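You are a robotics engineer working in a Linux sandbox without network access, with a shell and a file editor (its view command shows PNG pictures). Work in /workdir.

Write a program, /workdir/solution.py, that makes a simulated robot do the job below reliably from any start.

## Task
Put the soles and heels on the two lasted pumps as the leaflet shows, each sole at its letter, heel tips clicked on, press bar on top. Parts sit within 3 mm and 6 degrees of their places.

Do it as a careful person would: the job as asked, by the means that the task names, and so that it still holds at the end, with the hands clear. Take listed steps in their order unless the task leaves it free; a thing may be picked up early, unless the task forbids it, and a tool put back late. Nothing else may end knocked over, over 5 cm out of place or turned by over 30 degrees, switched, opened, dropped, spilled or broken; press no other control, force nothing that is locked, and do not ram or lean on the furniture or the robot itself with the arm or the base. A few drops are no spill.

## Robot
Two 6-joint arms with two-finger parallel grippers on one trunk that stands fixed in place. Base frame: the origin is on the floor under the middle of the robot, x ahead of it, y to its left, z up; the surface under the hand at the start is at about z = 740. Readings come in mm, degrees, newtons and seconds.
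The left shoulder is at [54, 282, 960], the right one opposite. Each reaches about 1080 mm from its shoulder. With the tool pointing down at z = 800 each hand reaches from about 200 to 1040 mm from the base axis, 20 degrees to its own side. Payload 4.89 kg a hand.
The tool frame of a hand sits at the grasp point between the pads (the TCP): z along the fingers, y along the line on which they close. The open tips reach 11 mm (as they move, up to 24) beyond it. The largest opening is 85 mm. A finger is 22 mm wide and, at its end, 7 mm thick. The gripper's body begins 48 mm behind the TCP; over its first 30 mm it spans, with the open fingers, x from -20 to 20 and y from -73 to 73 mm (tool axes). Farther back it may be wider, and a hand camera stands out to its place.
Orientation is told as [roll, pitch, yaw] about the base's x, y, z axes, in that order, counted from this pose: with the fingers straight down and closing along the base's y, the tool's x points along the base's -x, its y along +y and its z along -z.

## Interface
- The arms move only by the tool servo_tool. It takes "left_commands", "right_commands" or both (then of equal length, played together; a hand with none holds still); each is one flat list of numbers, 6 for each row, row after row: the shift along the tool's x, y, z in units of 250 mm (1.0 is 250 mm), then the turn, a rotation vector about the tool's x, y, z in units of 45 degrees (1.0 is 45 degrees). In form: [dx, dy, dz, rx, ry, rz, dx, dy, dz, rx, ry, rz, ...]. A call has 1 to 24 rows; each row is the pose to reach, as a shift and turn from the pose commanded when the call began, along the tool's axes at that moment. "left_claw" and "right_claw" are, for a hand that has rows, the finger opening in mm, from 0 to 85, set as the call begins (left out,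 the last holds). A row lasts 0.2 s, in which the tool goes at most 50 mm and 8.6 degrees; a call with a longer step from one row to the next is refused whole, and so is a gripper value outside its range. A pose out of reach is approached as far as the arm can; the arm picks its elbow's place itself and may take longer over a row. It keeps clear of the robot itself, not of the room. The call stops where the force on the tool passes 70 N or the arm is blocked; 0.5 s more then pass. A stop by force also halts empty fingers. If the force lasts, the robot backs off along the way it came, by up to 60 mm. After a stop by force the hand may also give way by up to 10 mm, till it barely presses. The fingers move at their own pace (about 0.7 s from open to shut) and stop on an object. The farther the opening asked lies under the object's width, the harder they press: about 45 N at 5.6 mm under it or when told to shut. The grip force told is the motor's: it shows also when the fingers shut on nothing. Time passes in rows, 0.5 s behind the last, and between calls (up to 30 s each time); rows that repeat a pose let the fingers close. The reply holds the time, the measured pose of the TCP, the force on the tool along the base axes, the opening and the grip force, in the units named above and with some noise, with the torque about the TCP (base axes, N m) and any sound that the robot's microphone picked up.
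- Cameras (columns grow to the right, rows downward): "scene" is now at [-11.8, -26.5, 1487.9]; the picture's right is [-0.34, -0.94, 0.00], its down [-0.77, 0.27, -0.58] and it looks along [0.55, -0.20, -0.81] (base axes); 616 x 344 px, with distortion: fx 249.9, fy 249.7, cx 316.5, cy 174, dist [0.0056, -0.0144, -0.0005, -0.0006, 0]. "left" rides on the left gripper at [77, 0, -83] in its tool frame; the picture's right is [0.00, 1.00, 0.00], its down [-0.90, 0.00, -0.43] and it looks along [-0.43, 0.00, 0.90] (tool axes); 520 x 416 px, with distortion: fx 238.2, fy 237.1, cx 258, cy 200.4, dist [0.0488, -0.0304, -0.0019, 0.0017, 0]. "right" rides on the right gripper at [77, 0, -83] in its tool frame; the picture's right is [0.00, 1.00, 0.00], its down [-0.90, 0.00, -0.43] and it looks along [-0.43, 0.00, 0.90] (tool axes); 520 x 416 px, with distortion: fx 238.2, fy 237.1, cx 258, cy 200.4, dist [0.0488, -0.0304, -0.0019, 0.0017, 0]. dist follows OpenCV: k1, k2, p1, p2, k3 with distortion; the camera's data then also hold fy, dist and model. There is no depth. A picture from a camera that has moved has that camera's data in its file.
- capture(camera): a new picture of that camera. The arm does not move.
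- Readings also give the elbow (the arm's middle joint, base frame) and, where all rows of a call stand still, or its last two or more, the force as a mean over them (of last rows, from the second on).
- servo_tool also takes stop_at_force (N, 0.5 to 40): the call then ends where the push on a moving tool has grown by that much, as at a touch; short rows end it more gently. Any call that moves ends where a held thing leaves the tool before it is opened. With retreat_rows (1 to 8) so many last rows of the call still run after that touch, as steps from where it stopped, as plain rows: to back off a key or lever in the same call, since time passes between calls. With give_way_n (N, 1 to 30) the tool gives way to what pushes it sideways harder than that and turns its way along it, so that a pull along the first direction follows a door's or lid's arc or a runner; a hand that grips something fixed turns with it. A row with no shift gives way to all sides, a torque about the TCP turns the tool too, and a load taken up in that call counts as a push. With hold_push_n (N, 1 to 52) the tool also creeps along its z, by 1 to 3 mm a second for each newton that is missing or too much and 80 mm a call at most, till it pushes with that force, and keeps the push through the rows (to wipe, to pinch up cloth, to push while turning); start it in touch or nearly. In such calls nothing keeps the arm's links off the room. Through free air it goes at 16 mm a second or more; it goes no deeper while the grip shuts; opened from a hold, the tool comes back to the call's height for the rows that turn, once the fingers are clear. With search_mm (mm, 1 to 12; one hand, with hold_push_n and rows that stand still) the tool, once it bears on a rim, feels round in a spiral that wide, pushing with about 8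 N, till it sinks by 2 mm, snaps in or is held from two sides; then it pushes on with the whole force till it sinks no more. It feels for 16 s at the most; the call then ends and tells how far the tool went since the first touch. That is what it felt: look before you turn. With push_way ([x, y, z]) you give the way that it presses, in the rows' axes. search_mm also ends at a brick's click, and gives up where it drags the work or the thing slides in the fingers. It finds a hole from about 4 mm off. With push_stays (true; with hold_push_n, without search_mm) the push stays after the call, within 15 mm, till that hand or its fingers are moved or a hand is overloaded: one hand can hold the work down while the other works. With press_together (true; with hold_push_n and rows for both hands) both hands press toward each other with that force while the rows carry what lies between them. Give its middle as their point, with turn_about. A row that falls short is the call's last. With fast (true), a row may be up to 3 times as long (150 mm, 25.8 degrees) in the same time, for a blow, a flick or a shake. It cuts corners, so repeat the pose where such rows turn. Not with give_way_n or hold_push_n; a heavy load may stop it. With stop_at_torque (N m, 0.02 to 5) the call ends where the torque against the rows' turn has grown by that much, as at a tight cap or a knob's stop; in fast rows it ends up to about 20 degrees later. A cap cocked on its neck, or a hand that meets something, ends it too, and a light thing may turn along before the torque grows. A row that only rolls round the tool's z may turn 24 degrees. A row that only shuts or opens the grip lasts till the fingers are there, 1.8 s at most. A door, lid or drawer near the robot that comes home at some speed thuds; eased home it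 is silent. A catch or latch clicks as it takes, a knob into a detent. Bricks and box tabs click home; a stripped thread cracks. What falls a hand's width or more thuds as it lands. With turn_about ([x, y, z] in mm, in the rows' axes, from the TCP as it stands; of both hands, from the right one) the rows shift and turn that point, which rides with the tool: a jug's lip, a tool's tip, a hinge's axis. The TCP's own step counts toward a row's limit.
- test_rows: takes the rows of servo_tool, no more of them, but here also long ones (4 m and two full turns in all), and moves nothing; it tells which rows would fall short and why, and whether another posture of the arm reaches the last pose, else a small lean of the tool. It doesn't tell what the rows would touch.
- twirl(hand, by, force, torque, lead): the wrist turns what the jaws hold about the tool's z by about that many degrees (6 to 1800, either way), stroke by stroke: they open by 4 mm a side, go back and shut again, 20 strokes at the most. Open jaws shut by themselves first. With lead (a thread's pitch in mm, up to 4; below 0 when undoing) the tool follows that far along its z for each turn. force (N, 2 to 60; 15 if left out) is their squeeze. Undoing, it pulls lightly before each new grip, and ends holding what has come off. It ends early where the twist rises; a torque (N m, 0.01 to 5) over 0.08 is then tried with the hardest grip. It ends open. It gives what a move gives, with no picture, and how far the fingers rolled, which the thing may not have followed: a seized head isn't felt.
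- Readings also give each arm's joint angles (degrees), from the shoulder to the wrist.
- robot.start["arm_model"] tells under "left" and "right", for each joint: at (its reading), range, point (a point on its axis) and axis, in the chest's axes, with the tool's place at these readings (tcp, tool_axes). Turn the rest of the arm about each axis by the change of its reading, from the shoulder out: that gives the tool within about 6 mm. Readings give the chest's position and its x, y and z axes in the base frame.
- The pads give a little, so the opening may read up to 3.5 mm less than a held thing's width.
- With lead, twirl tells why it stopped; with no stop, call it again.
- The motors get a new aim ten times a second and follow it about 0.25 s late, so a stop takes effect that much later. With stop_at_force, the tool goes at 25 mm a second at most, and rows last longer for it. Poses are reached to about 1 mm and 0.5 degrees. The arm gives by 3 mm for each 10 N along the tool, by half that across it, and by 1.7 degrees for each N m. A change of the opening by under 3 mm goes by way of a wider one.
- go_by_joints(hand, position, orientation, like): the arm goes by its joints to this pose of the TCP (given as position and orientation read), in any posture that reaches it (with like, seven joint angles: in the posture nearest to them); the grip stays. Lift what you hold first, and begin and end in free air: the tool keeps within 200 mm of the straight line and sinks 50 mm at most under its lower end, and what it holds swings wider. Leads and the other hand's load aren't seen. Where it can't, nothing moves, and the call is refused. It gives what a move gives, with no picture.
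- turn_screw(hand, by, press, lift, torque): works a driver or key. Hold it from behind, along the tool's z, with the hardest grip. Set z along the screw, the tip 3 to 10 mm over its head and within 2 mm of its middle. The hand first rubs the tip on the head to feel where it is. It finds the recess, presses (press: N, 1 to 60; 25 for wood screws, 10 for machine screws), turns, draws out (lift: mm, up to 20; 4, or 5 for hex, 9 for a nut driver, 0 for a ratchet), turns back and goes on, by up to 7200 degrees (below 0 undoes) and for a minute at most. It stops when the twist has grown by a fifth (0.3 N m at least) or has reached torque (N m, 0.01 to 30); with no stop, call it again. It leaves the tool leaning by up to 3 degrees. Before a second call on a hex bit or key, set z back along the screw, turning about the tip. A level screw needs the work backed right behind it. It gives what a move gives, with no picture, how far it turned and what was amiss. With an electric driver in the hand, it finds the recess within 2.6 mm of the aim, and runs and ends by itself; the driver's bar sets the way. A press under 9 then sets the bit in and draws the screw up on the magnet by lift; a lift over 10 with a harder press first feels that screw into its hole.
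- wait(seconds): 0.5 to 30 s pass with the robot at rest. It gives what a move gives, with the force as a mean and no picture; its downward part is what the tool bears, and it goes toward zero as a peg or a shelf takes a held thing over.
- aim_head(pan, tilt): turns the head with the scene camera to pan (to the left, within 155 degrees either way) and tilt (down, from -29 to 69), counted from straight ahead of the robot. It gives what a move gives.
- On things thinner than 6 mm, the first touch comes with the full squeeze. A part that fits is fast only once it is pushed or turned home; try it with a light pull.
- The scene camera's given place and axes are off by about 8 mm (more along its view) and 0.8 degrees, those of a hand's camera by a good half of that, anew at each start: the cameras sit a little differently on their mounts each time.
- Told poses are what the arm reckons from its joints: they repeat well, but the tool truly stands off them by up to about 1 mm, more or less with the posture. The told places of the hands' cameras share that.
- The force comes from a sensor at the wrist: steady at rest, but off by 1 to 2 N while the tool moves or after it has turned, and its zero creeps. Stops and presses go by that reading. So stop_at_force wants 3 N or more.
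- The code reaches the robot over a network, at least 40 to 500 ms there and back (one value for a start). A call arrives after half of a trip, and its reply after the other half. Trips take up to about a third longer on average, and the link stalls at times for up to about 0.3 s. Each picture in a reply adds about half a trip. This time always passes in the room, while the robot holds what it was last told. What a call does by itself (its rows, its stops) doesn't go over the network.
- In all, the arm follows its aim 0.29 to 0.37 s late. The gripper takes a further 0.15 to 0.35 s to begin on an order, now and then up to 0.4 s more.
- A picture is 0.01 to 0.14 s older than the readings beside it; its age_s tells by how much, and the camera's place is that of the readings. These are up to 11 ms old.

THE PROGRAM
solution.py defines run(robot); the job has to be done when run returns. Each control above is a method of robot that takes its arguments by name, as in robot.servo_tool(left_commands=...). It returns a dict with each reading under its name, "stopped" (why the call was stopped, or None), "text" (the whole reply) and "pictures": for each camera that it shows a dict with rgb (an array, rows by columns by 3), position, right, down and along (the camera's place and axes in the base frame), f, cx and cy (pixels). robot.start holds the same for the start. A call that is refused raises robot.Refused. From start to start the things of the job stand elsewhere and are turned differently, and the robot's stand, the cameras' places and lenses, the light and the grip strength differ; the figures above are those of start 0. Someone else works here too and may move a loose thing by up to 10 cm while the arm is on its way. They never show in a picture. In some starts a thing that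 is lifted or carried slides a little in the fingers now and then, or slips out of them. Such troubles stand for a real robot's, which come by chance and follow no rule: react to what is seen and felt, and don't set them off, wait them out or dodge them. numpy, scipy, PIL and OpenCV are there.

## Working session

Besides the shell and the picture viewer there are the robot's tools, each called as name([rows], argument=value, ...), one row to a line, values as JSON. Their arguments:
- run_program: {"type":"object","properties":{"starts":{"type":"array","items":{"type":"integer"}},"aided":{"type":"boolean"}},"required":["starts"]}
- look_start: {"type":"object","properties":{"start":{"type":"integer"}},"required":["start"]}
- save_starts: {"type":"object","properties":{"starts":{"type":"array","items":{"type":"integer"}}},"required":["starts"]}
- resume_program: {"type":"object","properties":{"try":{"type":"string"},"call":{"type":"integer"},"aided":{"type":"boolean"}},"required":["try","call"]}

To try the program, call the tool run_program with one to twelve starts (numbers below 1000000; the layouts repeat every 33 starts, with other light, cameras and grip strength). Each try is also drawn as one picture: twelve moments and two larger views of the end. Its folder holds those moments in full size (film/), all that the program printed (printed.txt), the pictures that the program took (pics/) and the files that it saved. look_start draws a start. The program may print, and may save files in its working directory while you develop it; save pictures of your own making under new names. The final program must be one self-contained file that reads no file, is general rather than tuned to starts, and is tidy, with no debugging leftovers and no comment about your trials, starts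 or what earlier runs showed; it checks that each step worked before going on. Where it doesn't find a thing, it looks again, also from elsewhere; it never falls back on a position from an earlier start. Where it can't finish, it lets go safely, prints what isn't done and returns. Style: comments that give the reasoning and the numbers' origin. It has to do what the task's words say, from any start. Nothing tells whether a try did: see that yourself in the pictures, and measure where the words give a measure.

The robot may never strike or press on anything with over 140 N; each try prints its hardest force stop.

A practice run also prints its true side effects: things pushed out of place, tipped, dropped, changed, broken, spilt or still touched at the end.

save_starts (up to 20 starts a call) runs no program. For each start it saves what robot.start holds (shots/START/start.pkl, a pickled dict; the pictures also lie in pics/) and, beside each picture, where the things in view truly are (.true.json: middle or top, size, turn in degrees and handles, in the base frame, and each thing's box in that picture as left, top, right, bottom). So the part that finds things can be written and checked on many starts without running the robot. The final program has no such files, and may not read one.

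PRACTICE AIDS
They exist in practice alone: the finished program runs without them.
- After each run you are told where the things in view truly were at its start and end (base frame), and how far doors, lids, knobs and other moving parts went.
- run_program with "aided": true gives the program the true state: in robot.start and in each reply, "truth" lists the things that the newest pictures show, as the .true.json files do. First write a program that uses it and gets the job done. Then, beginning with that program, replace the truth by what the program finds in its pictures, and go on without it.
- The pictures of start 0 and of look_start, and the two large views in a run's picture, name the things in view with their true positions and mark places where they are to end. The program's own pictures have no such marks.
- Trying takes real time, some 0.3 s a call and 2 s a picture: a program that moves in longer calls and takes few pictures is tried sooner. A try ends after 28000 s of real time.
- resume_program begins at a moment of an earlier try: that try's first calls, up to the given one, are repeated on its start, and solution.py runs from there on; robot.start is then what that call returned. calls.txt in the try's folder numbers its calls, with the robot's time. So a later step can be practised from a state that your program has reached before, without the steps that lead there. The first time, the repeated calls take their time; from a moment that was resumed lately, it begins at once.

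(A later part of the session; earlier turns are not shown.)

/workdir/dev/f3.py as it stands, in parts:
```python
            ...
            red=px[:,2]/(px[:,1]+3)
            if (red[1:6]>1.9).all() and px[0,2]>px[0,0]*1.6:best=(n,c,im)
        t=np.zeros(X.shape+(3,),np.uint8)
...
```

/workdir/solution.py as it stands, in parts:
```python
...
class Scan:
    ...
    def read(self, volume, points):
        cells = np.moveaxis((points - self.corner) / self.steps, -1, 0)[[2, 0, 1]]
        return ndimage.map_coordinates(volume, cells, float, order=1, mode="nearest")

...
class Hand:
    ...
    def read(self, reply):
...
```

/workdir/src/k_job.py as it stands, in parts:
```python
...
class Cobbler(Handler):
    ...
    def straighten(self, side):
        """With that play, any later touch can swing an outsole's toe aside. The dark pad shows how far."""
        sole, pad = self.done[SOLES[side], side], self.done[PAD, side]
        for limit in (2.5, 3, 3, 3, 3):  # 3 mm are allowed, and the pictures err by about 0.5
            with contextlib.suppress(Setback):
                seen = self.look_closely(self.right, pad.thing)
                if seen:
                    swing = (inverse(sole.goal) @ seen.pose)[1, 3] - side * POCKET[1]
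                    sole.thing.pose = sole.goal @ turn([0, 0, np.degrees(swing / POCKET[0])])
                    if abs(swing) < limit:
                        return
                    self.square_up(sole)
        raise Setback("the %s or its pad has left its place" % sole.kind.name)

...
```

run_program(starts=[416,422,424])

```text
start 416: the program ran to its end; ended at 2089 s after 1033 calls; force stops 0; side effects: none; picture: runs/052_start416/film.png
truly, at the start (base frame, mm): steel shank middle [484.0, 25.0, 752.0], turned -95.0 degrees; cork filler middle [694.0, -132.0, 755.0], turned -90.0 degrees; left outsole middle [602.0, -166.0, 767.0], turned -86.0 degrees; grip pad middle [772.0, -132.0, 756.0], turned -90.0 degrees; heel block middle [390.0, -235.0, 748.0], turned -55.0 degrees; heel trim middle [602.0, -54.0, 756.0], turned -90.0 degrees; heel lift middle [486.0, -30.0, 752.0], turned -174.0 degrees; steel shank middle [663.0, -702.0, 772.0], turned -90.0 degrees; right outsole middle [593.0, -610.0, 750.0], turned -93.0 degrees; grip pad middle [866.0, -700.0, 756.0], turned -90.0 degrees; heel block middle [602.0, -835.0, 752.0], turned 86.0 degrees; heel trim middle [696.0, -779.0, 756.0], turned -90.0 degrees; heel lift middle [801.0, -854.0, 746.0], turned -176.0 degrees; press bar middle [368.0, -418.0, 758.0], turned 138.0 degrees; heel tip middle [770.0, -54.0, 758.0], turned -90.0 degrees; brown polish tin middle [513.0, 100.0, 751.0], turned -90.0 degrees
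truly, at the end (base frame, mm): steel shank middle [637.0, -364.0, 850.0], turned -90.0 degrees; left outsole middle [682.0, -357.0, 855.0], turned -90.0 degrees; grip pad middle [750.0, -358.0, 876.0], turned -92.0 degrees; heel block middle [587.0, -364.0, 846.0], turned -90.0 degrees; heel trim middle [587.0, -364.0, 856.0], turned -89.0 degrees; heel lift middle [587.0, -364.0, 864.0], turned -88.0 degrees; right outsole middle [682.0, -483.0, 855.0], turned -90.0 degrees; grip pad middle [750.0, -482.0, 876.0], turned -89.0 degrees; heel block middle [587.0, -475.0, 846.0], turned -90.0 degrees; heel trim middle [587.0, -475.0, 856.0], turned -90.0 degrees; heel lift middle [587.0, -475.0, 864.0], turned -90.0 degrees; press bar middle [751.0, -419.0, 897.0], turned 90.0 degrees; heel tip middle [587.0, -364.0, 874.0], turned -88.0 degrees; heel tip middle [587.0, -476.0, 874.0], turned -90.0 degrees
cork filler on pump R: the right hand did not get there: stopped in row 3 (right hand): the held thing left the tool; the commanded pose is now the measured one
pad seen (array([165.2,  62.6,  39.4]), 0.93)
pad seen (array([163.1,  61.3,  38.3]), 0.81)
pad seen (array([163. , -61.8,  38.3]), 0.79)
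pad seen (array([162.8,  61.5,  38.3]), 0.86)
practice: shoved 1 1
pad seen (array([162.1,  68.5,  38. ]), 0.81)
pad seen (array([162.5,  62.2,  38.3]), 0.83)
practice: straight
pad seen (array([163.2, -61.7,  39.3]), 0.79)
practice: shoved -1 1
pad seen (array([163.1, -54.5,  39.6]), 0.76)
pad seen (array([163.4, -62.1,  37.2]), 0.68)
practice: straight
heel block on pump R: the fingers did not close on the heel block as they should
heel block on pump R: the heel block is not where it was seen
heel trim on pump R: the right hand did not get there: stopped in row 7 (right hand): the held thing left the tool; the commanded pose is now the measured one
heel lift on pump L: the right hand did not get there: stopped in row 7 (right hand): the held thing left the tool; the commanded pose is now the measured one
heel lift on pump L: the right hand did not get there: stopped in row 9 (right hand): the held thing left the tool; the commanded pose is now the measured one
heel tip on pump R: the heel tip slipped out
pad seen (array([162.6,  61.9,  38.1]), 0.87)
practice: shoved 1 -1
pad seen (array([162.6,  54. ,  38.9]), 0.77)
pad seen (array([163.2,  61.4,  38.4]), 0.76)
practice: straight
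pad seen (array([162.7, -62.4,  38.3]), 0.7)
practice: shoved -1 -1
pad seen (array([161.9, -69.4,  38.7]), 0.86)
pad seen (array([162.5, -62.5,  39.2]), 0.72)
practice: straight
All parts are on.

start 422: the program ran to its end; ended at 1344 s after 769 calls; force stops 0; side effects: none; picture: runs/052_start422/film.png
truly, at the start (base frame, mm): steel shank middle [516.0, 68.0, 760.0], turned -131.0 degrees; cork filler middle [720.0, 90.0, 755.0], turned -101.0 degrees; left outsole middle [404.0, -171.0, 748.0], turned 178.0 degrees; grip pad middle [797.0, 76.0, 756.0], turned -101.0 degrees; heel block middle [521.0, 209.0, 753.0], turned -125.0 degrees; heel trim middle [644.0, 184.0, 756.0], turned -101.0 degrees; heel lift middle [786.0, -7.0, 752.0], turned -32.0 degrees; steel shank middle [415.0, -489.0, 752.0], turned 179.0 degrees; cork filler middle [695.0, -503.0, 755.0], turned -91.0 degrees; right outsole middle [645.0, -425.0, 774.0], turned -91.0 degrees; grip pad middle [773.0, -503.0, 756.0], turned -91.0 degrees; heel block middle [678.0, -577.0, 754.0], turned 24.0 degrees; heel trim middle [602.0, -580.0, 756.0], turned -91.0 degrees; heel lift middle [678.0, -664.0, 746.0], turned -2.0 degrees; press bar middle [483.0, -205.0, 758.0], turned -88.0 degrees; heel tip middle [809.0, 153.0, 758.0], turned -101.0 degrees
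truly, at the end (base frame, mm): left outsole middle [682.0, -157.0, 855.0], turned -90.0 degrees; grip pad middle [749.0, -158.0, 876.0], turned -90.0 degrees; heel block middle [587.0, -164.0, 846.0], turned -91.0 degrees; heel trim middle [587.0, -164.0, 856.0], turned -91.0 degrees; heel lift middle [587.0, -164.0, 864.0], turned -90.0 degrees; right outsole middle [682.0, -282.0, 855.0], turned -90.0 degrees; grip pad middle [749.0, -282.0, 876.0], turned -91.0 degrees; heel block middle [586.0, -276.0, 846.0], turned -90.0 degrees; heel trim middle [587.0, -276.0, 856.0], turned -90.0 degrees; heel lift middle [587.0, -276.0, 864.0], turned -91.0 degrees; press bar middle [751.0, -219.0, 897.0], turned 90.0 degrees; heel tip middle [587.0, -164.0, 874.0], turned -90.0 degrees; heel tip middle [587.0, -276.0, 874.0], turned -90.0 degrees; black polish tin middle [513.0, 385.0, 751.0], turned -90.0 degrees
pad seen (array([162.7,  61. ,  37.9]), 0.9)
pad seen (array([162.7, -62.2,  38.6]), 0.87)
pad seen (array([162.7,  61. ,  38.4]), 0.89)
practice: shoved 1 -1
pad seen (array([162.7,  54.6,  38.7]), 0.86)
pad seen (array([162.7,  61.7,  38.7]), 0.76)
practice: straight
pad seen (array([162.7, -62.5,  39.4]), 0.86)
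practice: shoved -1 -1
pad seen (array([161.6, -69.2,  38.8]), 0.83)
pad seen (array([162.3, -62.3,  39.2]), 0.77)
practice: straight
pad seen (array([162.4,  61.9,  39.1]), 0.87)
practice: shoved 1 1
pad seen (array([161.8,  68.4,  38.8]), 0.74)
pad seen (array([162.6,  61.6,  38.5]), 0.73)
practice: straight
pad seen (array([162.4, -61.4,  38.8]), 0.9)
practice: shoved -1 1
pad seen (array([162.2, -54.8,  38.8]), 0.81)
pad seen (array([162.1, -62.3,  39.3]), 0.75)
practice: straight
All parts are on.

start 424: the program ran to its end; ended at 1346 s after 710 calls; force stops 0; side effects: none; picture: runs/052_start424/film.png
truly, at the start (base frame, mm): steel shank middle [402.0, -92.0, 752.0], turned -170.0 degrees; cork filler middle [693.0, 119.0, 755.0], turned -90.0 degrees; left outsole middle [440.0, 95.0, 758.0], turned 115.0 degrees; grip pad middle [771.0, 119.0, 756.0], turned -90.0 degrees; heel block middle [607.0, 283.0, 748.0], turned -125.0 degrees; heel trim middle [601.0, 197.0, 756.0], turned -90.0 degrees; heel lift middle [426.0, 279.0, 746.0], turned 113.0 degrees; steel shank middle [397.0, -305.0, 752.0], turned -46.0 degrees; cork filler middle [715.0, -452.0, 755.0], turned -82.0 degrees; right outsole middle [653.0, -383.0, 774.0], turned -82.0 degrees; grip pad middle [792.0, -441.0, 756.0], turned -82.0 degrees; heel block middle [413.0, -566.0, 748.0], turned -53.0 degrees; heel trim middle [634.0, -543.0, 756.0], turned -82.0 degrees; heel lift middle [349.0, -469.0, 746.0], turned -63.0 degrees; press bar middle [477.0, -160.0, 758.0], turned -90.0 degrees; heel tip middle [769.0, 197.0, 758.0], turned -90.0 degrees
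truly, at the end (base frame, mm): left outsole middle [682.0, -105.0, 855.0], turned -89.0 degrees; grip pad middle [749.0, -103.0, 876.0], turned -89.0 degrees; heel block middle [586.0, -114.0, 846.0], turned -89.0 degrees; heel trim middle [587.0, -114.0, 856.0], turned -89.0 degrees; heel lift middle [587.0, -114.0, 864.0], turned -89.0 degrees; right outsole middle [682.0, -231.0, 855.0], turned -89.0 degrees; grip pad middle [749.0, -230.0, 876.0], turned -90.0 degrees; heel block middle [586.0, -226.0, 846.0], turned -89.0 degrees; heel trim middle [587.0, -225.0, 856.0], turned -90.0 degrees; heel lift middle [586.0, -226.0, 864.0], turned -90.0 degrees; press bar middle [751.0, -169.0, 897.0], turned 90.0 degrees; heel tip middle [587.0, -114.0, 874.0], turned -90.0 degrees; heel tip middle [587.0, -226.0, 874.0], turned -90.0 degrees; black polish tin middle [513.0, 435.0, 751.0], turned -90.0 degrees
pad seen (array([163.2,  61.1,  36.8]), 0.81)
pad seen (array([162.6, -62.9,  36.2]), 0.86)
pad seen (array([162.8,  61.5,  36.9]), 0.88)
practice: shoved 1 -1
pad seen (array([162.9,  59. ,  37. ]), 0.79)
pad seen (array([163.7,  61.6,  36.8]), 0.7)
practice: straight
pad seen (array([162.6, -62.5,  37.3]), 0.7)
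practice: shoved -1 -1
pad seen (array([162.3, -64.1,  36.5]), 0.76)
practice: straight
pad seen (array([162.7,  61.9,  37.6]), 0.89)
practice: shoved 1 1
pad seen (array([161.7,  69.7,  36.2]), 0.81)
pad seen (array([163.5,  68.5,  38.2]), 0.83)
pad seen (array([163.4,  65.1,  37.3]), 0.82)
practice: straight
pad seen (array([162.1, -63.6,  37.3]), 0.81)
practice: shoved -1 1
pad seen (array([161.2, -59. ,  39.6]), 0.72)
pad seen (array([161.4, -61.1,  36.7]), 0.78)
practice: straight
All parts are on.
```

```bash
cd /workdir; python - <<'E'
p='src/k_job.py';s=open(p).read()
old='''        for limit in (2.5, 3, 3, 3, 3):  # 3 mm are allowed, and the pictures err by about 0.5
'''
new='''        # 3 mm are allowed, and the pictures err by up to 1. A push may fall short, so ask for more after one.
        for limit in (2, 1.5, 1.5, 2, 2, 2.5, 3):
'''
assert old in s
open(p,'w').write(s.replace(old,new))
E
./build.sh; cp solution.py dev/clean_053.py; cp -r src dev/src_053; python -c "import solution"; diff dev/clean_050.py solution.py; grep -c practice solution.py
for d in runs/052_* runs/051_*; do echo $d $(wc -l < $d/calls.txt) $(ls -tr --full-time $d/pics | sed -n '2p;$p' | awk '{print substr($7,1,8)}') $(stat -c %y $d/printed.txt $d/film.png | cut -c12-19); done; nproc; uptime
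```

```text
1993a1994,1997
>     def __init__(self, robot):
>         super().__init__(robot)
>         self.done = {}  # the finished steps, by kind and side
> 
2189,2190c2193
<         sole = next(thing for thing in self.things if thing.kind is SOLES[step.side])
<         lying = inverse(self.jig_pose) @ sole.pose
---
>         lying = inverse(self.jig_pose) @ self.done[SOLES[step.side], step.side].thing.pose
2193a2197,2211
>     def straighten(self, side):
>         """With that play, any later touch can swing an outsole's toe aside. The dark pad shows how far."""
>         sole, pad = self.done[SOLES[side], side], self.done[PAD, side]
>         # 3 mm are allowed, and the pictures err by up to 1. A push may fall short, so ask for more after one.
>         for limit in (2, 1.5, 1.5, 2, 2, 2.5, 3):
>             with contextlib.suppress(Setback):
>                 seen = self.look_closely(self.right, pad.thing)
>                 if seen:
>                     swing = (inverse(sole.goal) @ seen.pose)[1, 3] - side * POCKET[1]
>                     sole.thing.pose = sole.goal @ turn([0, 0, np.degrees(swing / POCKET[0])])
>                     if abs(swing) < limit:
>                         return
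>                     self.square_up(sole)
>         raise Setback("the %s or its pad has left its place" % sole.kind.name)
> 
2196a2215,2216
>         for side in {BLOCK: [step.side], BAR: [1, -1]}.get(step.kind, []):
>             self.straighten(side)
2206a2227
>                 self.done[step.kind, step.side] = step
0
runs/052_start416 1033 00:00:00 00:00:00 00:14:25 00:00:00
runs/052_start422 769 00:00:00 00:00:00 00:06:23 00:00:00
runs/052_start424 710 00:00:00 00:00:00 00:06:20 00:00:00
runs/051_start413 766 00:00:00 00:00:00 23:47:09 00:00:00
runs/051_start414 637 00:00:00 00:00:00 23:43:45 00:00:00
runs/051_start415 746 00:00:00 00:00:00 23:43:54 00:00:00
runs/051_start416 678 00:00:00 00:00:00 23:43:57 00:00:00
runs/051_start417 718 00:00:00 00:00:00 23:43:49 00:00:00
runs/051_start418 658 00:00:00 00:00:00 23:44:11 00:00:00
runs/051_start419 710 00:00:00 00:00:00 23:47:13 00:00:00
runs/051_start420 691 00:00:00 00:00:00 23:42:01 00:00:00
runs/051_start421 847 00:00:00 00:00:00 23:46:44 00:00:00
runs/051_start422 663 00:00:00 00:00:00 23:40:09 00:00:00
runs/051_start423 720 00:00:00 00:00:00 23:41:56 00:00:00
runs/051_start424 609 00:00:00 00:00:00 23:40:30 00:00:00
2
 00:15:44 up 22:33,  0 users,  load average: 0.10, 0.17, 0.51
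```

run_program(starts=[425,426,427,428,429,430,431,432,433,434])

```text
start 425: the program ran to its end; ended at 1227 s after 691 calls; force stops 0; side effects: none; picture: runs/053_start425/film.png
truly, at the start (base frame, mm): steel shank middle [408.0, -58.0, 752.0], turned 146.0 degrees; cork filler middle [735.0, 108.0, 755.0], turned -94.0 degrees; left outsole middle [678.0, 35.0, 774.0], turned -94.0 degrees; grip pad middle [812.0, 102.0, 756.0], turned -94.0 degrees; heel block middle [598.0, 293.0, 748.0], turned -167.0 degrees; heel trim middle [648.0, 193.0, 756.0], turned -94.0 degrees; heel lift middle [422.0, 77.0, 746.0], turned -8.0 degrees; steel shank middle [391.0, -264.0, 752.0], turned 133.0 degrees; cork filler middle [721.0, -443.0, 755.0], turned -90.0 degrees; right outsole middle [575.0, -385.0, 755.0], turned -97.0 degrees; grip pad middle [799.0, -444.0, 756.0], turned -90.0 degrees; heel block middle [728.0, -621.0, 748.0], turned 83.0 degrees; heel trim middle [628.0, -521.0, 756.0], turned -90.0 degrees; heel lift middle [601.0, -606.0, 746.0], turned -90.0 degrees; press bar middle [481.0, -170.0, 758.0], turned -90.0 degrees; heel tip middle [816.0, 180.0, 758.0], turned -94.0 degrees
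truly, at the end (base frame, mm): left outsole middle [682.0, -108.0, 855.0], turned -91.0 degrees; grip pad middle [750.0, -109.0, 876.0], turned -89.0 degrees; heel block middle [586.0, -114.0, 846.0], turned -91.0 degrees; heel trim middle [587.0, -114.0, 856.0], turned -91.0 degrees; heel lift middle [587.0, -114.0, 864.0], turned -90.0 degrees; right outsole middle [682.0, -232.0, 855.0], turned -90.0 degrees; grip pad middle [751.0, -232.0, 876.0], turned -91.0 degrees; heel block middle [586.0, -226.0, 846.0], turned -90.0 degrees; heel trim middle [587.0, -225.0, 856.0], turned -90.0 degrees; heel lift middle [587.0, -226.0, 864.0], turned -90.0 degrees; press bar middle [751.0, -169.0, 897.0], turned -90.0 degrees; heel tip middle [587.0, -114.0, 874.0], turned -91.0 degrees; heel tip middle [587.0, -226.0, 874.0], turned -91.0 degrees; black polish tin middle [513.0, 435.0, 751.0], turned -90.0 degrees
All parts are on.

start 426: the program ran to its end; ended at 1210 s after 695 calls; force stops 0; side effects: none; picture: runs/053_start426/film.png
truly, at the start (base frame, mm): steel shank middle [442.0, 92.0, 752.0], turned 33.0 degrees; cork filler middle [693.0, 119.0, 755.0], turned -90.0 degrees; left outsole middle [642.0, 42.0, 774.0], turned -90.0 degrees; grip pad middle [771.0, 119.0, 756.0], turned -90.0 degrees; heel block middle [467.0, 211.0, 752.0], turned -122.0 degrees; heel trim middle [601.0, 197.0, 756.0], turned -90.0 degrees; heel lift middle [869.0, 191.0, 746.0], turned 45.0 degrees; steel shank middle [446.0, -593.0, 752.0], turned 58.0 degrees; cork filler middle [693.0, -459.0, 755.0], turned -90.0 degrees; right outsole middle [616.0, -389.0, 755.0], turned -8.0 degrees; grip pad middle [771.0, -459.0, 756.0],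 turned -90.0 degrees; heel block middle [415.0, -284.0, 748.0], turned -2.0 degrees; heel trim middle [601.0, -537.0, 756.0], turned -90.0 degrees; heel lift middle [880.0, -498.0, 746.0], turned 61.0 degrees; press bar middle [485.0, -157.0, 758.0], turned -87.0 degrees; heel tip middle [769.0, 197.0, 758.0], turned -90.0 degrees
truly, at the end (base frame, mm): left outsole middle [682.0, -107.0, 855.0], turned -90.0 degrees; grip pad middle [750.0, -108.0, 876.0], turned -90.0 degrees; heel block middle [587.0, -114.0, 846.0], turned -90.0 degrees; heel trim middle [586.0, -114.0, 856.0], turned -89.0 degrees; heel lift middle [587.0, -114.0, 864.0], turned -89.0 degrees; right outsole middle [682.0, -232.0, 855.0], turned -90.0 degrees; grip pad middle [750.0, -233.0, 876.0], turned -91.0 degrees; heel block middle [587.0, -226.0, 846.0], turned -89.0 degrees; heel trim middle [587.0, -226.0, 856.0], turned -89.0 degrees; heel lift middle [587.0, -226.0, 864.0], turned -90.0 degrees; press bar middle [751.0, -170.0, 897.0], turned -90.0 degrees; heel tip middle [587.0, -114.0, 874.0], turned -88.0 degrees; heel tip middle [587.0, -226.0, 874.0], turned -90.0 degrees; black polish tin middle [513.0, 435.0, 751.0], turned -90.0 degrees
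right outsole on pump R: the right outsole has slid too far in the fingers
right outsole on pump R: the right outsole has slid too far in the fingers
All parts are on.

start 427: the program ran to its end; ended at 1491 s after 792 calls; force stops 0; side effects: none; picture: runs/053_start427/film.png
truly, at the start (base frame, mm): steel shank middle [447.0, 34.0, 753.0], turned -62.0 degrees; cork filler middle [693.0, -31.0, 755.0], turned -90.0 degrees; left outsole middle [642.0, -108.0, 774.0], turned -90.0 degrees; grip pad middle [771.0, -31.0, 756.0], turned -90.0 degrees; heel block middle [765.0, 168.0, 748.0], turned 75.0 degrees; heel trim middle [601.0, 47.0, 756.0], turned -90.0 degrees; heel lift middle [681.0, 84.0, 752.0], turned 98.0 degrees; steel shank middle [674.0, -623.0, 759.0], turned -6.0 degrees; cork filler middle [810.0, -631.0, 755.0], turned -86.0 degrees; right outsole middle [507.0, -296.0, 753.0], turned 4.0 degrees; grip pad middle [888.0, -626.0, 756.0], turned -86.0 degrees; heel block middle [490.0, -681.0, 748.0], turned 62.0 degrees; heel trim middle [723.0, -715.0, 756.0], turned -86.0 degrees; heel lift middle [744.0, -522.0, 752.0], turned -62.0 degrees; press bar middle [383.0, -301.0, 758.0], turned -75.0 degrees; heel tip middle [769.0, 47.0, 758.0], turned -90.0 degrees
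truly, at the end (base frame, mm): left outsole middle [682.0, -257.0, 855.0], turned -90.0 degrees; grip pad middle [751.0, -257.0, 876.0], turned -89.0 degrees; heel block middle [586.0, -264.0, 846.0], turned -90.0 degrees; heel trim middle [587.0, -264.0, 856.0], turned -90.0 degrees; heel lift middle [587.0, -264.0, 864.0], turned -90.0 degrees; right outsole middle [682.0, -384.0, 855.0], turned -90.0 degrees; grip pad middle [751.0, -384.0, 876.0], turned -91.0 degrees; heel block middle [586.0, -376.0, 846.0], turned -90.0 degrees; heel trim middle [587.0, -376.0, 856.0], turned -90.0 degrees; heel lift middle [587.0, -376.0, 864.0], turned -90.0 degrees; press bar middle [750.0, -319.0, 897.0], turned -90.0 degrees; heel tip middle [587.0, -264.0, 874.0], turned -90.0 degrees; heel tip middle [587.0, -376.0, 874.0], turned -91.0 degrees
right outsole on pump R: the right outsole has slid too far in the fingers
heel block on pump R: the right hand did not get there: stopped in row 20 (right hand): the held thing left the tool; the commanded pose is now the measured one
heel lift on pump R: the heel lift slipped out
All parts are on.

start 428: the program ran to its end; ended at 1771 s after 877 calls; force stops 0; side effects: none; picture: runs/053_start428/film.png
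truly, at the start (base frame, mm): steel shank middle [763.0, -74.0, 747.0], turned -90.0 degrees; cork filler middle [686.0, 69.0, 755.0], turned -89.0 degrees; left outsole middle [565.0, -117.0, 757.0], turned -31.0 degrees; grip pad middle [764.0, 71.0, 756.0], turned -89.0 degrees; heel block middle [402.0, 46.0, 748.0], turned 133.0 degrees; heel trim middle [592.0, 145.0, 756.0], turned -89.0 degrees; heel lift middle [908.0, 213.0, 746.0], turned 66.0 degrees; steel shank middle [720.0, -582.0, 758.0], turned -9.0 degrees; cork filler middle [717.0, -536.0, 751.0], turned 103.0 degrees; right outsole middle [664.0, -422.0, 774.0], turned -90.0 degrees; grip pad middle [794.0, -498.0, 756.0], turned -90.0 degrees; heel block middle [498.0, -412.0, 753.0], turned -179.0 degrees; heel trim middle [624.0, -578.0, 756.0], turned -90.0 degrees; heel lift middle [876.0, -637.0, 746.0], turned 166.0 degrees; press bar middle [377.0, -278.0, 758.0], turned -77.0 degrees; heel tip middle [760.0, 148.0, 758.0], turned -89.0 degrees
truly, at the end (base frame, mm): left outsole middle [682.0, -157.0, 855.0], turned -90.0 degrees; grip pad middle [751.0, -157.0, 876.0], turned -90.0 degrees; heel block middle [586.0, -164.0, 846.0], turned -90.0 degrees; heel trim middle [587.0, -164.0, 856.0], turned -90.0 degrees; heel lift middle [587.0, -164.0, 864.0], turned -90.0 degrees; right outsole middle [682.0, -283.0, 855.0], turned -90.0 degrees; grip pad middle [750.0, -283.0, 876.0], turned -91.0 degrees; heel block middle [587.0, -276.0, 846.0], turned -90.0 degrees; heel trim middle [587.0, -276.0, 856.0], turned -90.0 degrees; heel lift middle [586.0, -276.0, 864.0], turned -89.0 degrees; press bar middle [750.0, -219.0, 897.0], turned -90.0 degrees; heel tip middle [587.0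, -164.0, 874.0], turned -92.0 degrees; heel tip middle [587.0, -276.0, 874.0], turned -90.0 degrees; black polish tin middle [513.0, 385.0, 751.0], turned -90.0 degrees
cork filler on pump R: the right hand did not get there: stopped in row 3 (right hand): the held thing left the tool; the commanded pose is now the measured one
cork filler on pump R: the right hand did not get there: it fell short
All parts are on.

start 429: the program ran to its end; ended at 1252 s after 685 calls; force stops 0; side effects: none; picture: runs/053_start429/film.png
truly, at the start (base frame, mm): steel shank middle [412.0, 136.0, 752.0], turned -176.0 degrees; cork filler middle [736.0, 159.0, 755.0], turned -84.0 degrees; left outsole middle [693.0, 77.0, 774.0], turned -84.0 degrees; grip pad middle [814.0, 166.0, 756.0], turned -84.0 degrees; heel block middle [518.0, 256.0, 754.0], turned 43.0 degrees; heel trim middle [636.0, 227.0, 756.0], turned -84.0 degrees; heel lift middle [725.0, 270.0, 752.0], turned 88.0 degrees; steel shank middle [593.0, -567.0, 764.0], turned 85.0 degrees; cork filler middle [645.0, -471.0, 755.0], turned -93.0 degrees; right outsole middle [484.0, -419.0, 754.0], turned -98.0 degrees; grip pad middle [723.0, -475.0, 756.0], turned -93.0 degrees; heel block middle [418.0, -555.0, 752.0], turned 23.0 degrees; heel trim middle [550.0, -545.0, 756.0], turned -93.0 degrees; heel lift middle [827.0, -503.0, 746.0], turned -75.0 degrees; press bar middle [455.0, -169.0, 758.0], turned -89.0 degrees; heel tip middle [804.0, 244.0, 758.0], turned -84.0 degrees
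truly, at the end (base frame, mm): left outsole middle [682.0, -107.0, 855.0], turned -90.0 degrees; grip pad middle [750.0, -109.0, 876.0], turned -91.0 degrees; heel block middle [586.0, -114.0, 846.0], turned -90.0 degrees; heel trim middle [587.0, -114.0, 856.0], turned -90.0 degrees; heel lift middle [587.0, -114.0, 864.0], turned -90.0 degrees; right outsole middle [682.0, -233.0, 855.0], turned -90.0 degrees; grip pad middle [750.0, -233.0, 876.0], turned -90.0 degrees; heel block middle [586.0, -226.0, 846.0], turned -90.0 degrees; heel trim middle [587.0, -226.0, 856.0], turned -90.0 degrees; heel lift middle [587.0, -227.0, 864.0], turned -90.0 degrees; press bar middle [751.0, -170.0, 897.0], turned -90.0 degrees; heel tip middle [587.0, -114.0, 874.0], turned -90.0 degrees; heel tip middle [587.0, -226.0, 874.0], turned -90.0 degrees; black polish tin middle [513.0, 435.0, 751.0], turned -90.0 degrees; parts board middle [596.0, -465.0, 765.0], turned -93.0 degrees
heel trim on pump R: the heel trim is not where it was seen
All parts are on.

start 430: the program ran to its end; ended at 1370 s after 692 calls; force stops 0; side effects: none; picture: runs/053_start430/film.png
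truly, at the start (base frame, mm): steel shank middle [511.0, 149.0, 758.0], turned 178.0 degrees; cork filler middle [688.0, 64.0, 755.0], turned -90.0 degrees; left outsole middle [638.0, -13.0, 774.0], turned -90.0 degrees; grip pad middle [766.0, 65.0, 756.0], turned -90.0 degrees; heel block middle [337.0, 21.0, 748.0], turned -96.0 degrees; heel trim middle [595.0, 141.0, 756.0], turned -90.0 degrees; heel lift middle [560.0, 227.0, 746.0], turned -180.0 degrees; steel shank middle [462.0, -511.0, 752.0], turned 169.0 degrees; cork filler middle [694.0, -545.0, 755.0], turned -92.0 degrees; right outsole middle [661.0, -405.0, 752.0], turned -83.0 degrees; grip pad middle [772.0, -548.0, 756.0], turned -92.0 degrees; heel block middle [525.0, -645.0, 754.0], turned 74.0 degrees; heel trim middle [599.0, -620.0, 756.0], turned -92.0 degrees; heel lift middle [875.0, -593.0, 746.0], turned 164.0 degrees; press bar middle [404.0, -105.0, 758.0], turned 90.0 degrees; heel tip middle [763.0, 143.0, 758.0], turned -90.0 degrees
truly, at the end (base frame, mm): left outsole middle [682.0, -158.0, 855.0], turned -90.0 degrees; grip pad middle [750.0, -158.0, 876.0], turned -91.0 degrees; heel block middle [586.0, -164.0, 846.0], turned -90.0 degrees; heel trim middle [587.0, -164.0, 856.0], turned -89.0 degrees; heel lift middle [587.0, -164.0, 864.0], turned -90.0 degrees; right outsole middle [682.0, -282.0, 855.0], turned -90.0 degrees; grip pad middle [751.0, -282.0, 876.0], turned -90.0 degrees; heel block middle [587.0, -276.0, 846.0], turned -90.0 degrees; heel trim middle [587.0, -276.0, 856.0], turned -90.0 degrees; heel lift middle [587.0, -276.0, 864.0], turned -90.0 degrees; press bar middle [751.0, -220.0, 897.0], turned -90.0 degrees; heel tip middle [587.0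, -164.0, 874.0], turned -89.0 degrees; heel tip middle [587.0, -276.0, 874.0], turned -90.0 degrees; black polish tin middle [513.0, 385.0, 751.0], turned -90.0 degrees
steel shank on pump R: the steel shank slipped out
heel block on pump L: the right hand did not get there: stopped in row 10 (right hand): the held thing left the tool; the commanded pose is now the measured one
All parts are on.

start 431: the program ran to its end; ended at 1285 s after 646 calls; force stops 0; side effects: none; picture: runs/053_start431/film.png
truly, at the start (base frame, mm): steel shank middle [587.0, -268.0, 752.0], turned -85.0 degrees; cork filler middle [798.0, -80.0, 755.0], turned -89.0 degrees; left outsole middle [589.0, -100.0, 750.0], turned -94.0 degrees; grip pad middle [876.0, -78.0, 756.0], turned -89.0 degrees; heel block middle [778.0, 21.0, 754.0], turned -14.0 degrees; heel trim middle [704.0, -4.0, 756.0], turned -89.0 degrees; heel lift middle [479.0, 25.0, 746.0], turned 45.0 degrees; steel shank middle [509.0, -453.0, 752.0], turned -3.0 degrees; cork filler middle [672.0, -701.0, 755.0], turned -89.0 degrees; right outsole middle [523.0, -691.0, 771.0], turned -98.0 degrees; grip pad middle [750.0, -699.0, 756.0], turned -89.0 degrees; heel block middle [443.0, -800.0, 752.0], turned 75.0 degrees; heel trim middle [580.0, -780.0, 756.0], turned -89.0 degrees; heel lift middle [852.0, -693.0, 746.0], turned 154.0 degrees; press bar middle [426.0, -385.0, 758.0], turned 101.0 degrees; heel tip middle [872.0, 0.0, 758.0], turned -89.0 degrees
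truly, at the end (base frame, mm): steel shank middle [637.0, -364.0, 850.0], turned -90.0 degrees; left outsole middle [682.0, -358.0, 855.0], turned -90.0 degrees; grip pad middle [750.0, -358.0, 876.0], turned -90.0 degrees; heel block middle [587.0, -364.0, 846.0], turned -89.0 degrees; heel lift middle [587.0, -363.0, 864.0], turned -90.0 degrees; steel shank middle [637.0, -476.0, 850.0], turned -90.0 degrees; right outsole middle [682.0, -482.0, 855.0], turned -90.0 degrees; grip pad middle [750.0, -481.0, 876.0], turned -91.0 degrees; heel block middle [587.0, -476.0, 846.0], turned -90.0 degrees; heel trim middle [587.0, -476.0, 856.0], turned -90.0 degrees; heel lift middle [587.0, -475.0, 864.0], turned -90.0 degrees; press bar middle [751.0, -420.0, 897.0], turned 90.0 degrees; heel tip middle [587.0, -364.0, 874.0], turned -90.0 degrees; heel tip middle [587.0, -476.0, 874.0], turned -90.0 degrees
heel lift on pump R: the heel lift slipped out
All parts are on.

start 432: the program ran to its end; ended at 1685 s after 863 calls; force stops 0; side effects: none; picture: runs/053_start432/film.png
truly, at the start (base frame, mm): steel shank middle [434.0, -73.0, 752.0], turned 80.0 degrees; cork filler middle [697.0, 59.0, 755.0], turned -88.0 degrees; left outsole middle [648.0, -19.0, 774.0], turned -88.0 degrees; grip pad middle [775.0, 61.0, 756.0], turned -88.0 degrees; heel block middle [353.0, 154.0, 748.0], turned -148.0 degrees; heel trim middle [602.0, 135.0, 756.0], turned -88.0 degrees; heel lift middle [766.0, 227.0, 746.0], turned -134.0 degrees; steel shank middle [670.0, -556.0, 761.0], turned 92.0 degrees; cork filler middle [702.0, -498.0, 755.0], turned -89.0 degrees; right outsole middle [650.0, -422.0, 774.0], turned -89.0 degrees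; grip pad middle [780.0, -497.0, 756.0], turned -89.0 degrees; heel block middle [481.0, -587.0, 752.0], turned -15.0 degrees; heel trim middle [611.0, -577.0, 756.0], turned -89.0 degrees; heel lift middle [692.0, -662.0, 746.0], turned -22.0 degrees; press bar middle [403.0, -326.0, 758.0], turned -75.0 degrees; heel tip middle [770.0, 139.0, 758.0], turned -88.0 degrees
truly, at the end (base frame, mm): left outsole middle [682.0, -157.0, 855.0], turned -90.0 degrees; grip pad middle [750.0, -158.0, 876.0], turned -90.0 degrees; heel block middle [587.0, -164.0, 846.0], turned -90.0 degrees; heel trim middle [587.0, -164.0, 856.0], turned -89.0 degrees; heel lift middle [587.0, -164.0, 864.0], turned -90.0 degrees; right outsole middle [682.0, -283.0, 855.0], turned -90.0 degrees; grip pad middle [750.0, -283.0, 876.0], turned -91.0 degrees; heel block middle [587.0, -276.0, 846.0], turned -90.0 degrees; heel trim middle [587.0, -276.0, 856.0], turned -89.0 degrees; heel lift middle [587.0, -276.0, 864.0], turned -90.0 degrees; press bar middle [751.0, -220.0, 897.0], turned -90.0 degrees; heel tip middle [587.0, -164.0, 874.0], turned -90.0 degrees; heel tip middle [587.0, -276.0, 874.0], turned -90.0 degrees; black polish tin middle [513.0, 385.0, 751.0], turned -90.0 degrees
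grip pad on pump L: the right hand did not get there: stopped in row 8 (right hand): the held thing left the tool; the commanded pose is now the measured one
heel block on pump R: the right hand did not get there: stopped in row 8 (right hand): the held thing left the tool; the commanded pose is now the measured one
press bar: the right hand did not get there: stopped in row 2 (right hand): the held thing left the tool; the commanded pose is now the measured one
All parts are on.

start 433: the program ran to its end; ended at 1295 s after 680 calls; force stops 0; side effects: none; picture: runs/053_start433/film.png
truly, at the start (base frame, mm): steel shank middle [384.0, -190.0, 752.0], turned 170.0 degrees; cork filler middle [695.0, 90.0, 755.0], turned -91.0 degrees; left outsole middle [643.0, 13.0, 774.0], turned -91.0 degrees; grip pad middle [773.0, 89.0, 756.0], turned -91.0 degrees; heel block middle [383.0, -17.0, 748.0], turned 42.0 degrees; heel trim middle [604.0, 169.0, 756.0], turned -91.0 degrees; heel lift middle [914.0, 129.0, 746.0], turned 2.0 degrees; steel shank middle [457.0, -512.0, 752.0], turned 1.0 degrees; cork filler middle [708.0, -510.0, 755.0], turned -92.0 degrees; right outsole middle [660.0, -431.0, 774.0], turned -92.0 degrees; grip pad middle [786.0, -513.0, 756.0], turned -92.0 degrees; heel block middle [533.0, -612.0, 754.0], turned 134.0 degrees; heel trim middle [613.0, -585.0, 756.0], turned -92.0 degrees; heel lift middle [706.0, -624.0, 752.0], turned 79.0 degrees; press bar middle [477.0, -224.0, 758.0], turned -93.0 degrees; heel tip middle [772.0, 167.0, 758.0], turned -91.0 degrees
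truly, at the end (base frame, mm): left outsole middle [682.0, -157.0, 855.0], turned -90.0 degrees; grip pad middle [751.0, -158.0, 876.0], turned -91.0 degrees; heel block middle [587.0, -163.0, 846.0], turned -90.0 degrees; heel trim middle [587.0, -164.0, 856.0], turned -89.0 degrees; heel lift middle [587.0, -164.0, 864.0], turned -90.0 degrees; right outsole middle [682.0, -283.0, 855.0], turned -90.0 degrees; grip pad middle [750.0, -282.0, 876.0], turned -90.0 degrees; heel block middle [586.0, -276.0, 846.0], turned -90.0 degrees; heel trim middle [587.0, -276.0, 856.0], turned -90.0 degrees; heel lift middle [587.0, -275.0, 864.0], turned -90.0 degrees; press bar middle [750.0, -219.0, 897.0], turned -90.0 degrees; heel tip middle [587.0, -164.0, 874.0], turned -89.0 degrees; heel tip middle [587.0, -276.0, 874.0], turned -90.0 degrees; black polish tin middle [513.0, 385.0, 751.0], turned -90.0 degrees
All parts are on.

start 434: the program ran to its end; ended at 1292 s after 708 calls; force stops 0; side effects: none; picture: runs/053_start434/film.png
truly, at the start (base frame, mm): steel shank middle [510.0, -49.0, 753.0], turned -117.0 degrees; cork filler middle [786.0, -27.0, 755.0], turned -88.0 degrees; left outsole middle [737.0, -105.0, 774.0], turned -88.0 degrees; grip pad middle [864.0, -25.0, 756.0], turned -88.0 degrees; heel block middle [414.0, 57.0, 748.0], turned -169.0 degrees; heel trim middle [692.0, 49.0, 756.0], turned -88.0 degrees; heel lift middle [674.0, -19.0, 752.0], turned -21.0 degrees; steel shank middle [527.0, -712.0, 752.0], turned 78.0 degrees; cork filler middle [757.0, -606.0, 755.0], turned -77.0 degrees; right outsole middle [690.0, -543.0, 774.0], turned -77.0 degrees; grip pad middle [833.0, -588.0, 756.0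], turned -77.0 degrees; heel block middle [768.0, -710.0, 754.0], turned 62.0 degrees; heel trim middle [685.0, -703.0, 756.0], turned -77.0 degrees; heel lift middle [467.0, -615.0, 746.0], turned 73.0 degrees; press bar middle [393.0, -353.0, 758.0], turned -45.0 degrees; heel tip middle [860.0, 53.0, 758.0], turned -88.0 degrees
truly, at the end (base frame, mm): left outsole middle [682.0, -256.0, 855.0], turned -90.0 degrees; grip pad middle [751.0, -256.0, 876.0], turned -90.0 degrees; heel block middle [586.0, -264.0, 846.0], turned -89.0 degrees; heel trim middle [587.0, -263.0, 856.0], turned -90.0 degrees; heel lift middle [587.0, -264.0, 864.0], turned -90.0 degrees; right outsole middle [682.0, -382.0, 855.0], turned -90.0 degrees; grip pad middle [750.0, -382.0, 876.0], turned -90.0 degrees; heel block middle [587.0, -376.0, 846.0], turned -90.0 degrees; heel trim middle [587.0, -375.0, 856.0], turned -90.0 degrees; heel lift middle [587.0, -376.0, 864.0], turned -90.0 degrees; press bar middle [751.0, -319.0, 897.0], turned -90.0 degrees; heel tip middle [587.0, -264.0, 874.0], turned -91.0 degrees; heel tip middle [587.0, -376.0, 874.0], turned -90.0 degrees
heel tip on pump R: it doesn't sit right, and has to come off again
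All parts are on.
```

```bash
cd /workdir; timeout 150 python dev/f3.py 053 425:-170 426:-170 427:-320 428:-220 429:-170 430:-220 431:-420 432:-220 433:-220 434:-320; python - <<'E'
import glob,cv2,numpy as np
fs=sorted(glob.glob('runs/053_start431/pics/*t.png'))[-48:][::2]
ims=[cv2.resize(cv2.imread(f),(260,208),interpolation=cv2.INTER_AREA) for f in fs]
for f,im in zip(fs,ims):cv2.putText(im,f.split('/')[-1][:3],(3,14),0,.5,(0,255,255),1)
cv2.imwrite('dev/b.png',np.vstack([np.hstack(ims[i:i+6]) for i in range(0,24,6)]))
E
cmp solution.py dev/clean_053.py && cmp solution.py runs/053_start425/solution.py && echo same; grep -n "open(\|imwrite\|truth\|pickle" solution.py
```

```text
same
```

View /workdir/dev/sheet_f3_0.png

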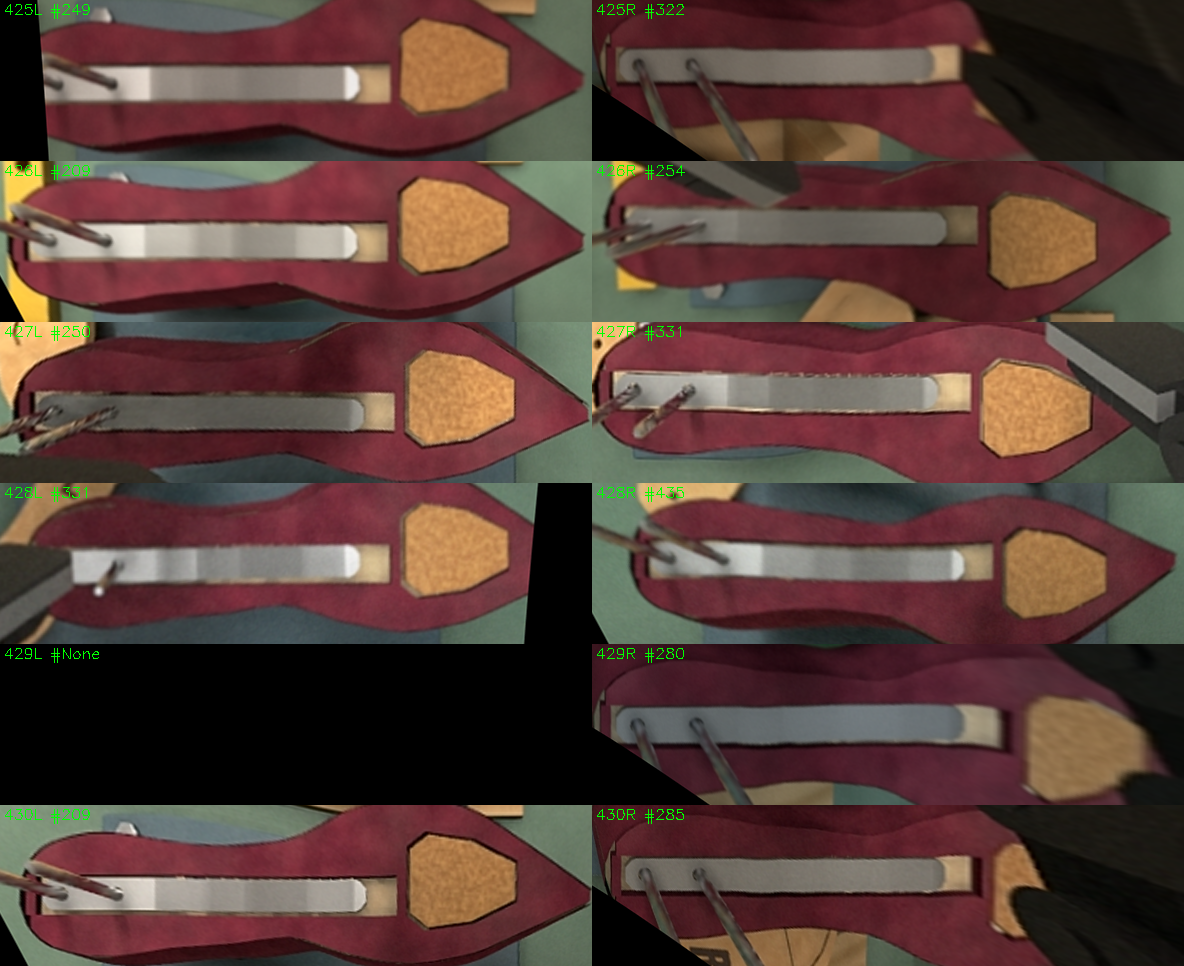

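View /workdir/dev/sheet_f3_1.png

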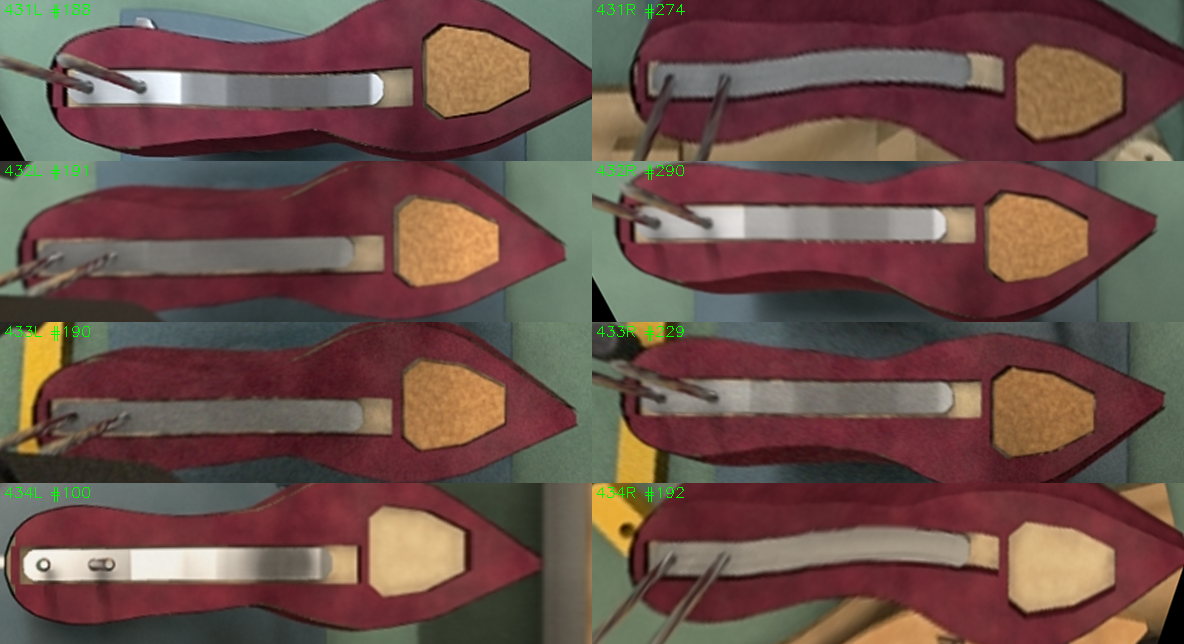

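View /workdir/dev/b.png

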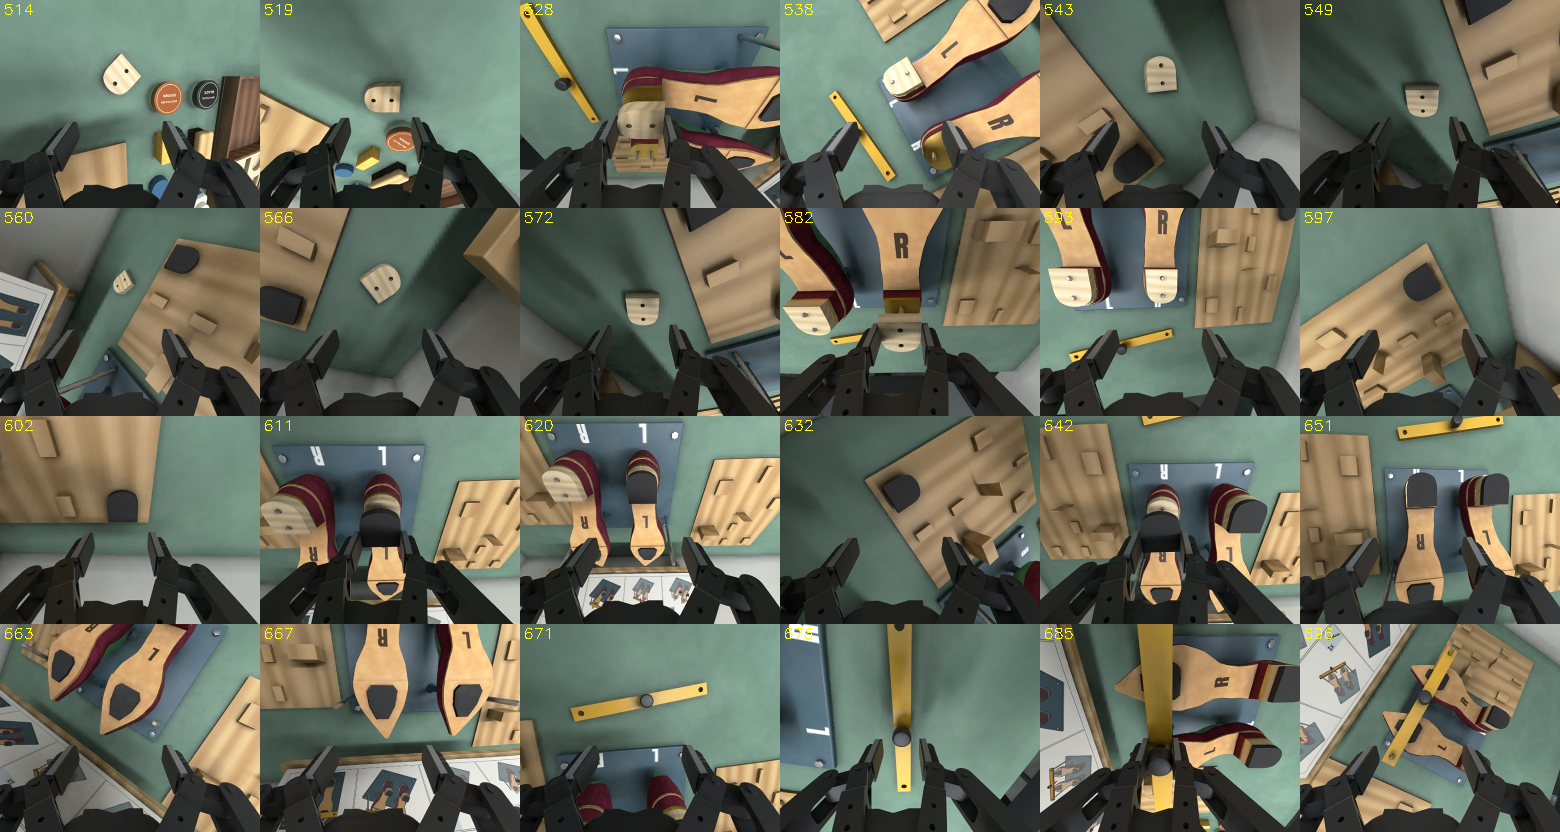

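```bash
cd /workdir; sed -e 's/(red\[1:6\]>1.9).all() and px\[0,2\]>px\[0,0\]\*1.6/(red[1:6]>1.6).all() and px[0,2]>px[0,0]*1.35 and px[0,2]>px[0,1]*1.15 and v[0]<260/' dev/f3.py > dev/f3b.py; timeout 100 python dev/f3b.py 053 425:-170 429:-170 430:-220 434:-320
```

```text
(no output)
```

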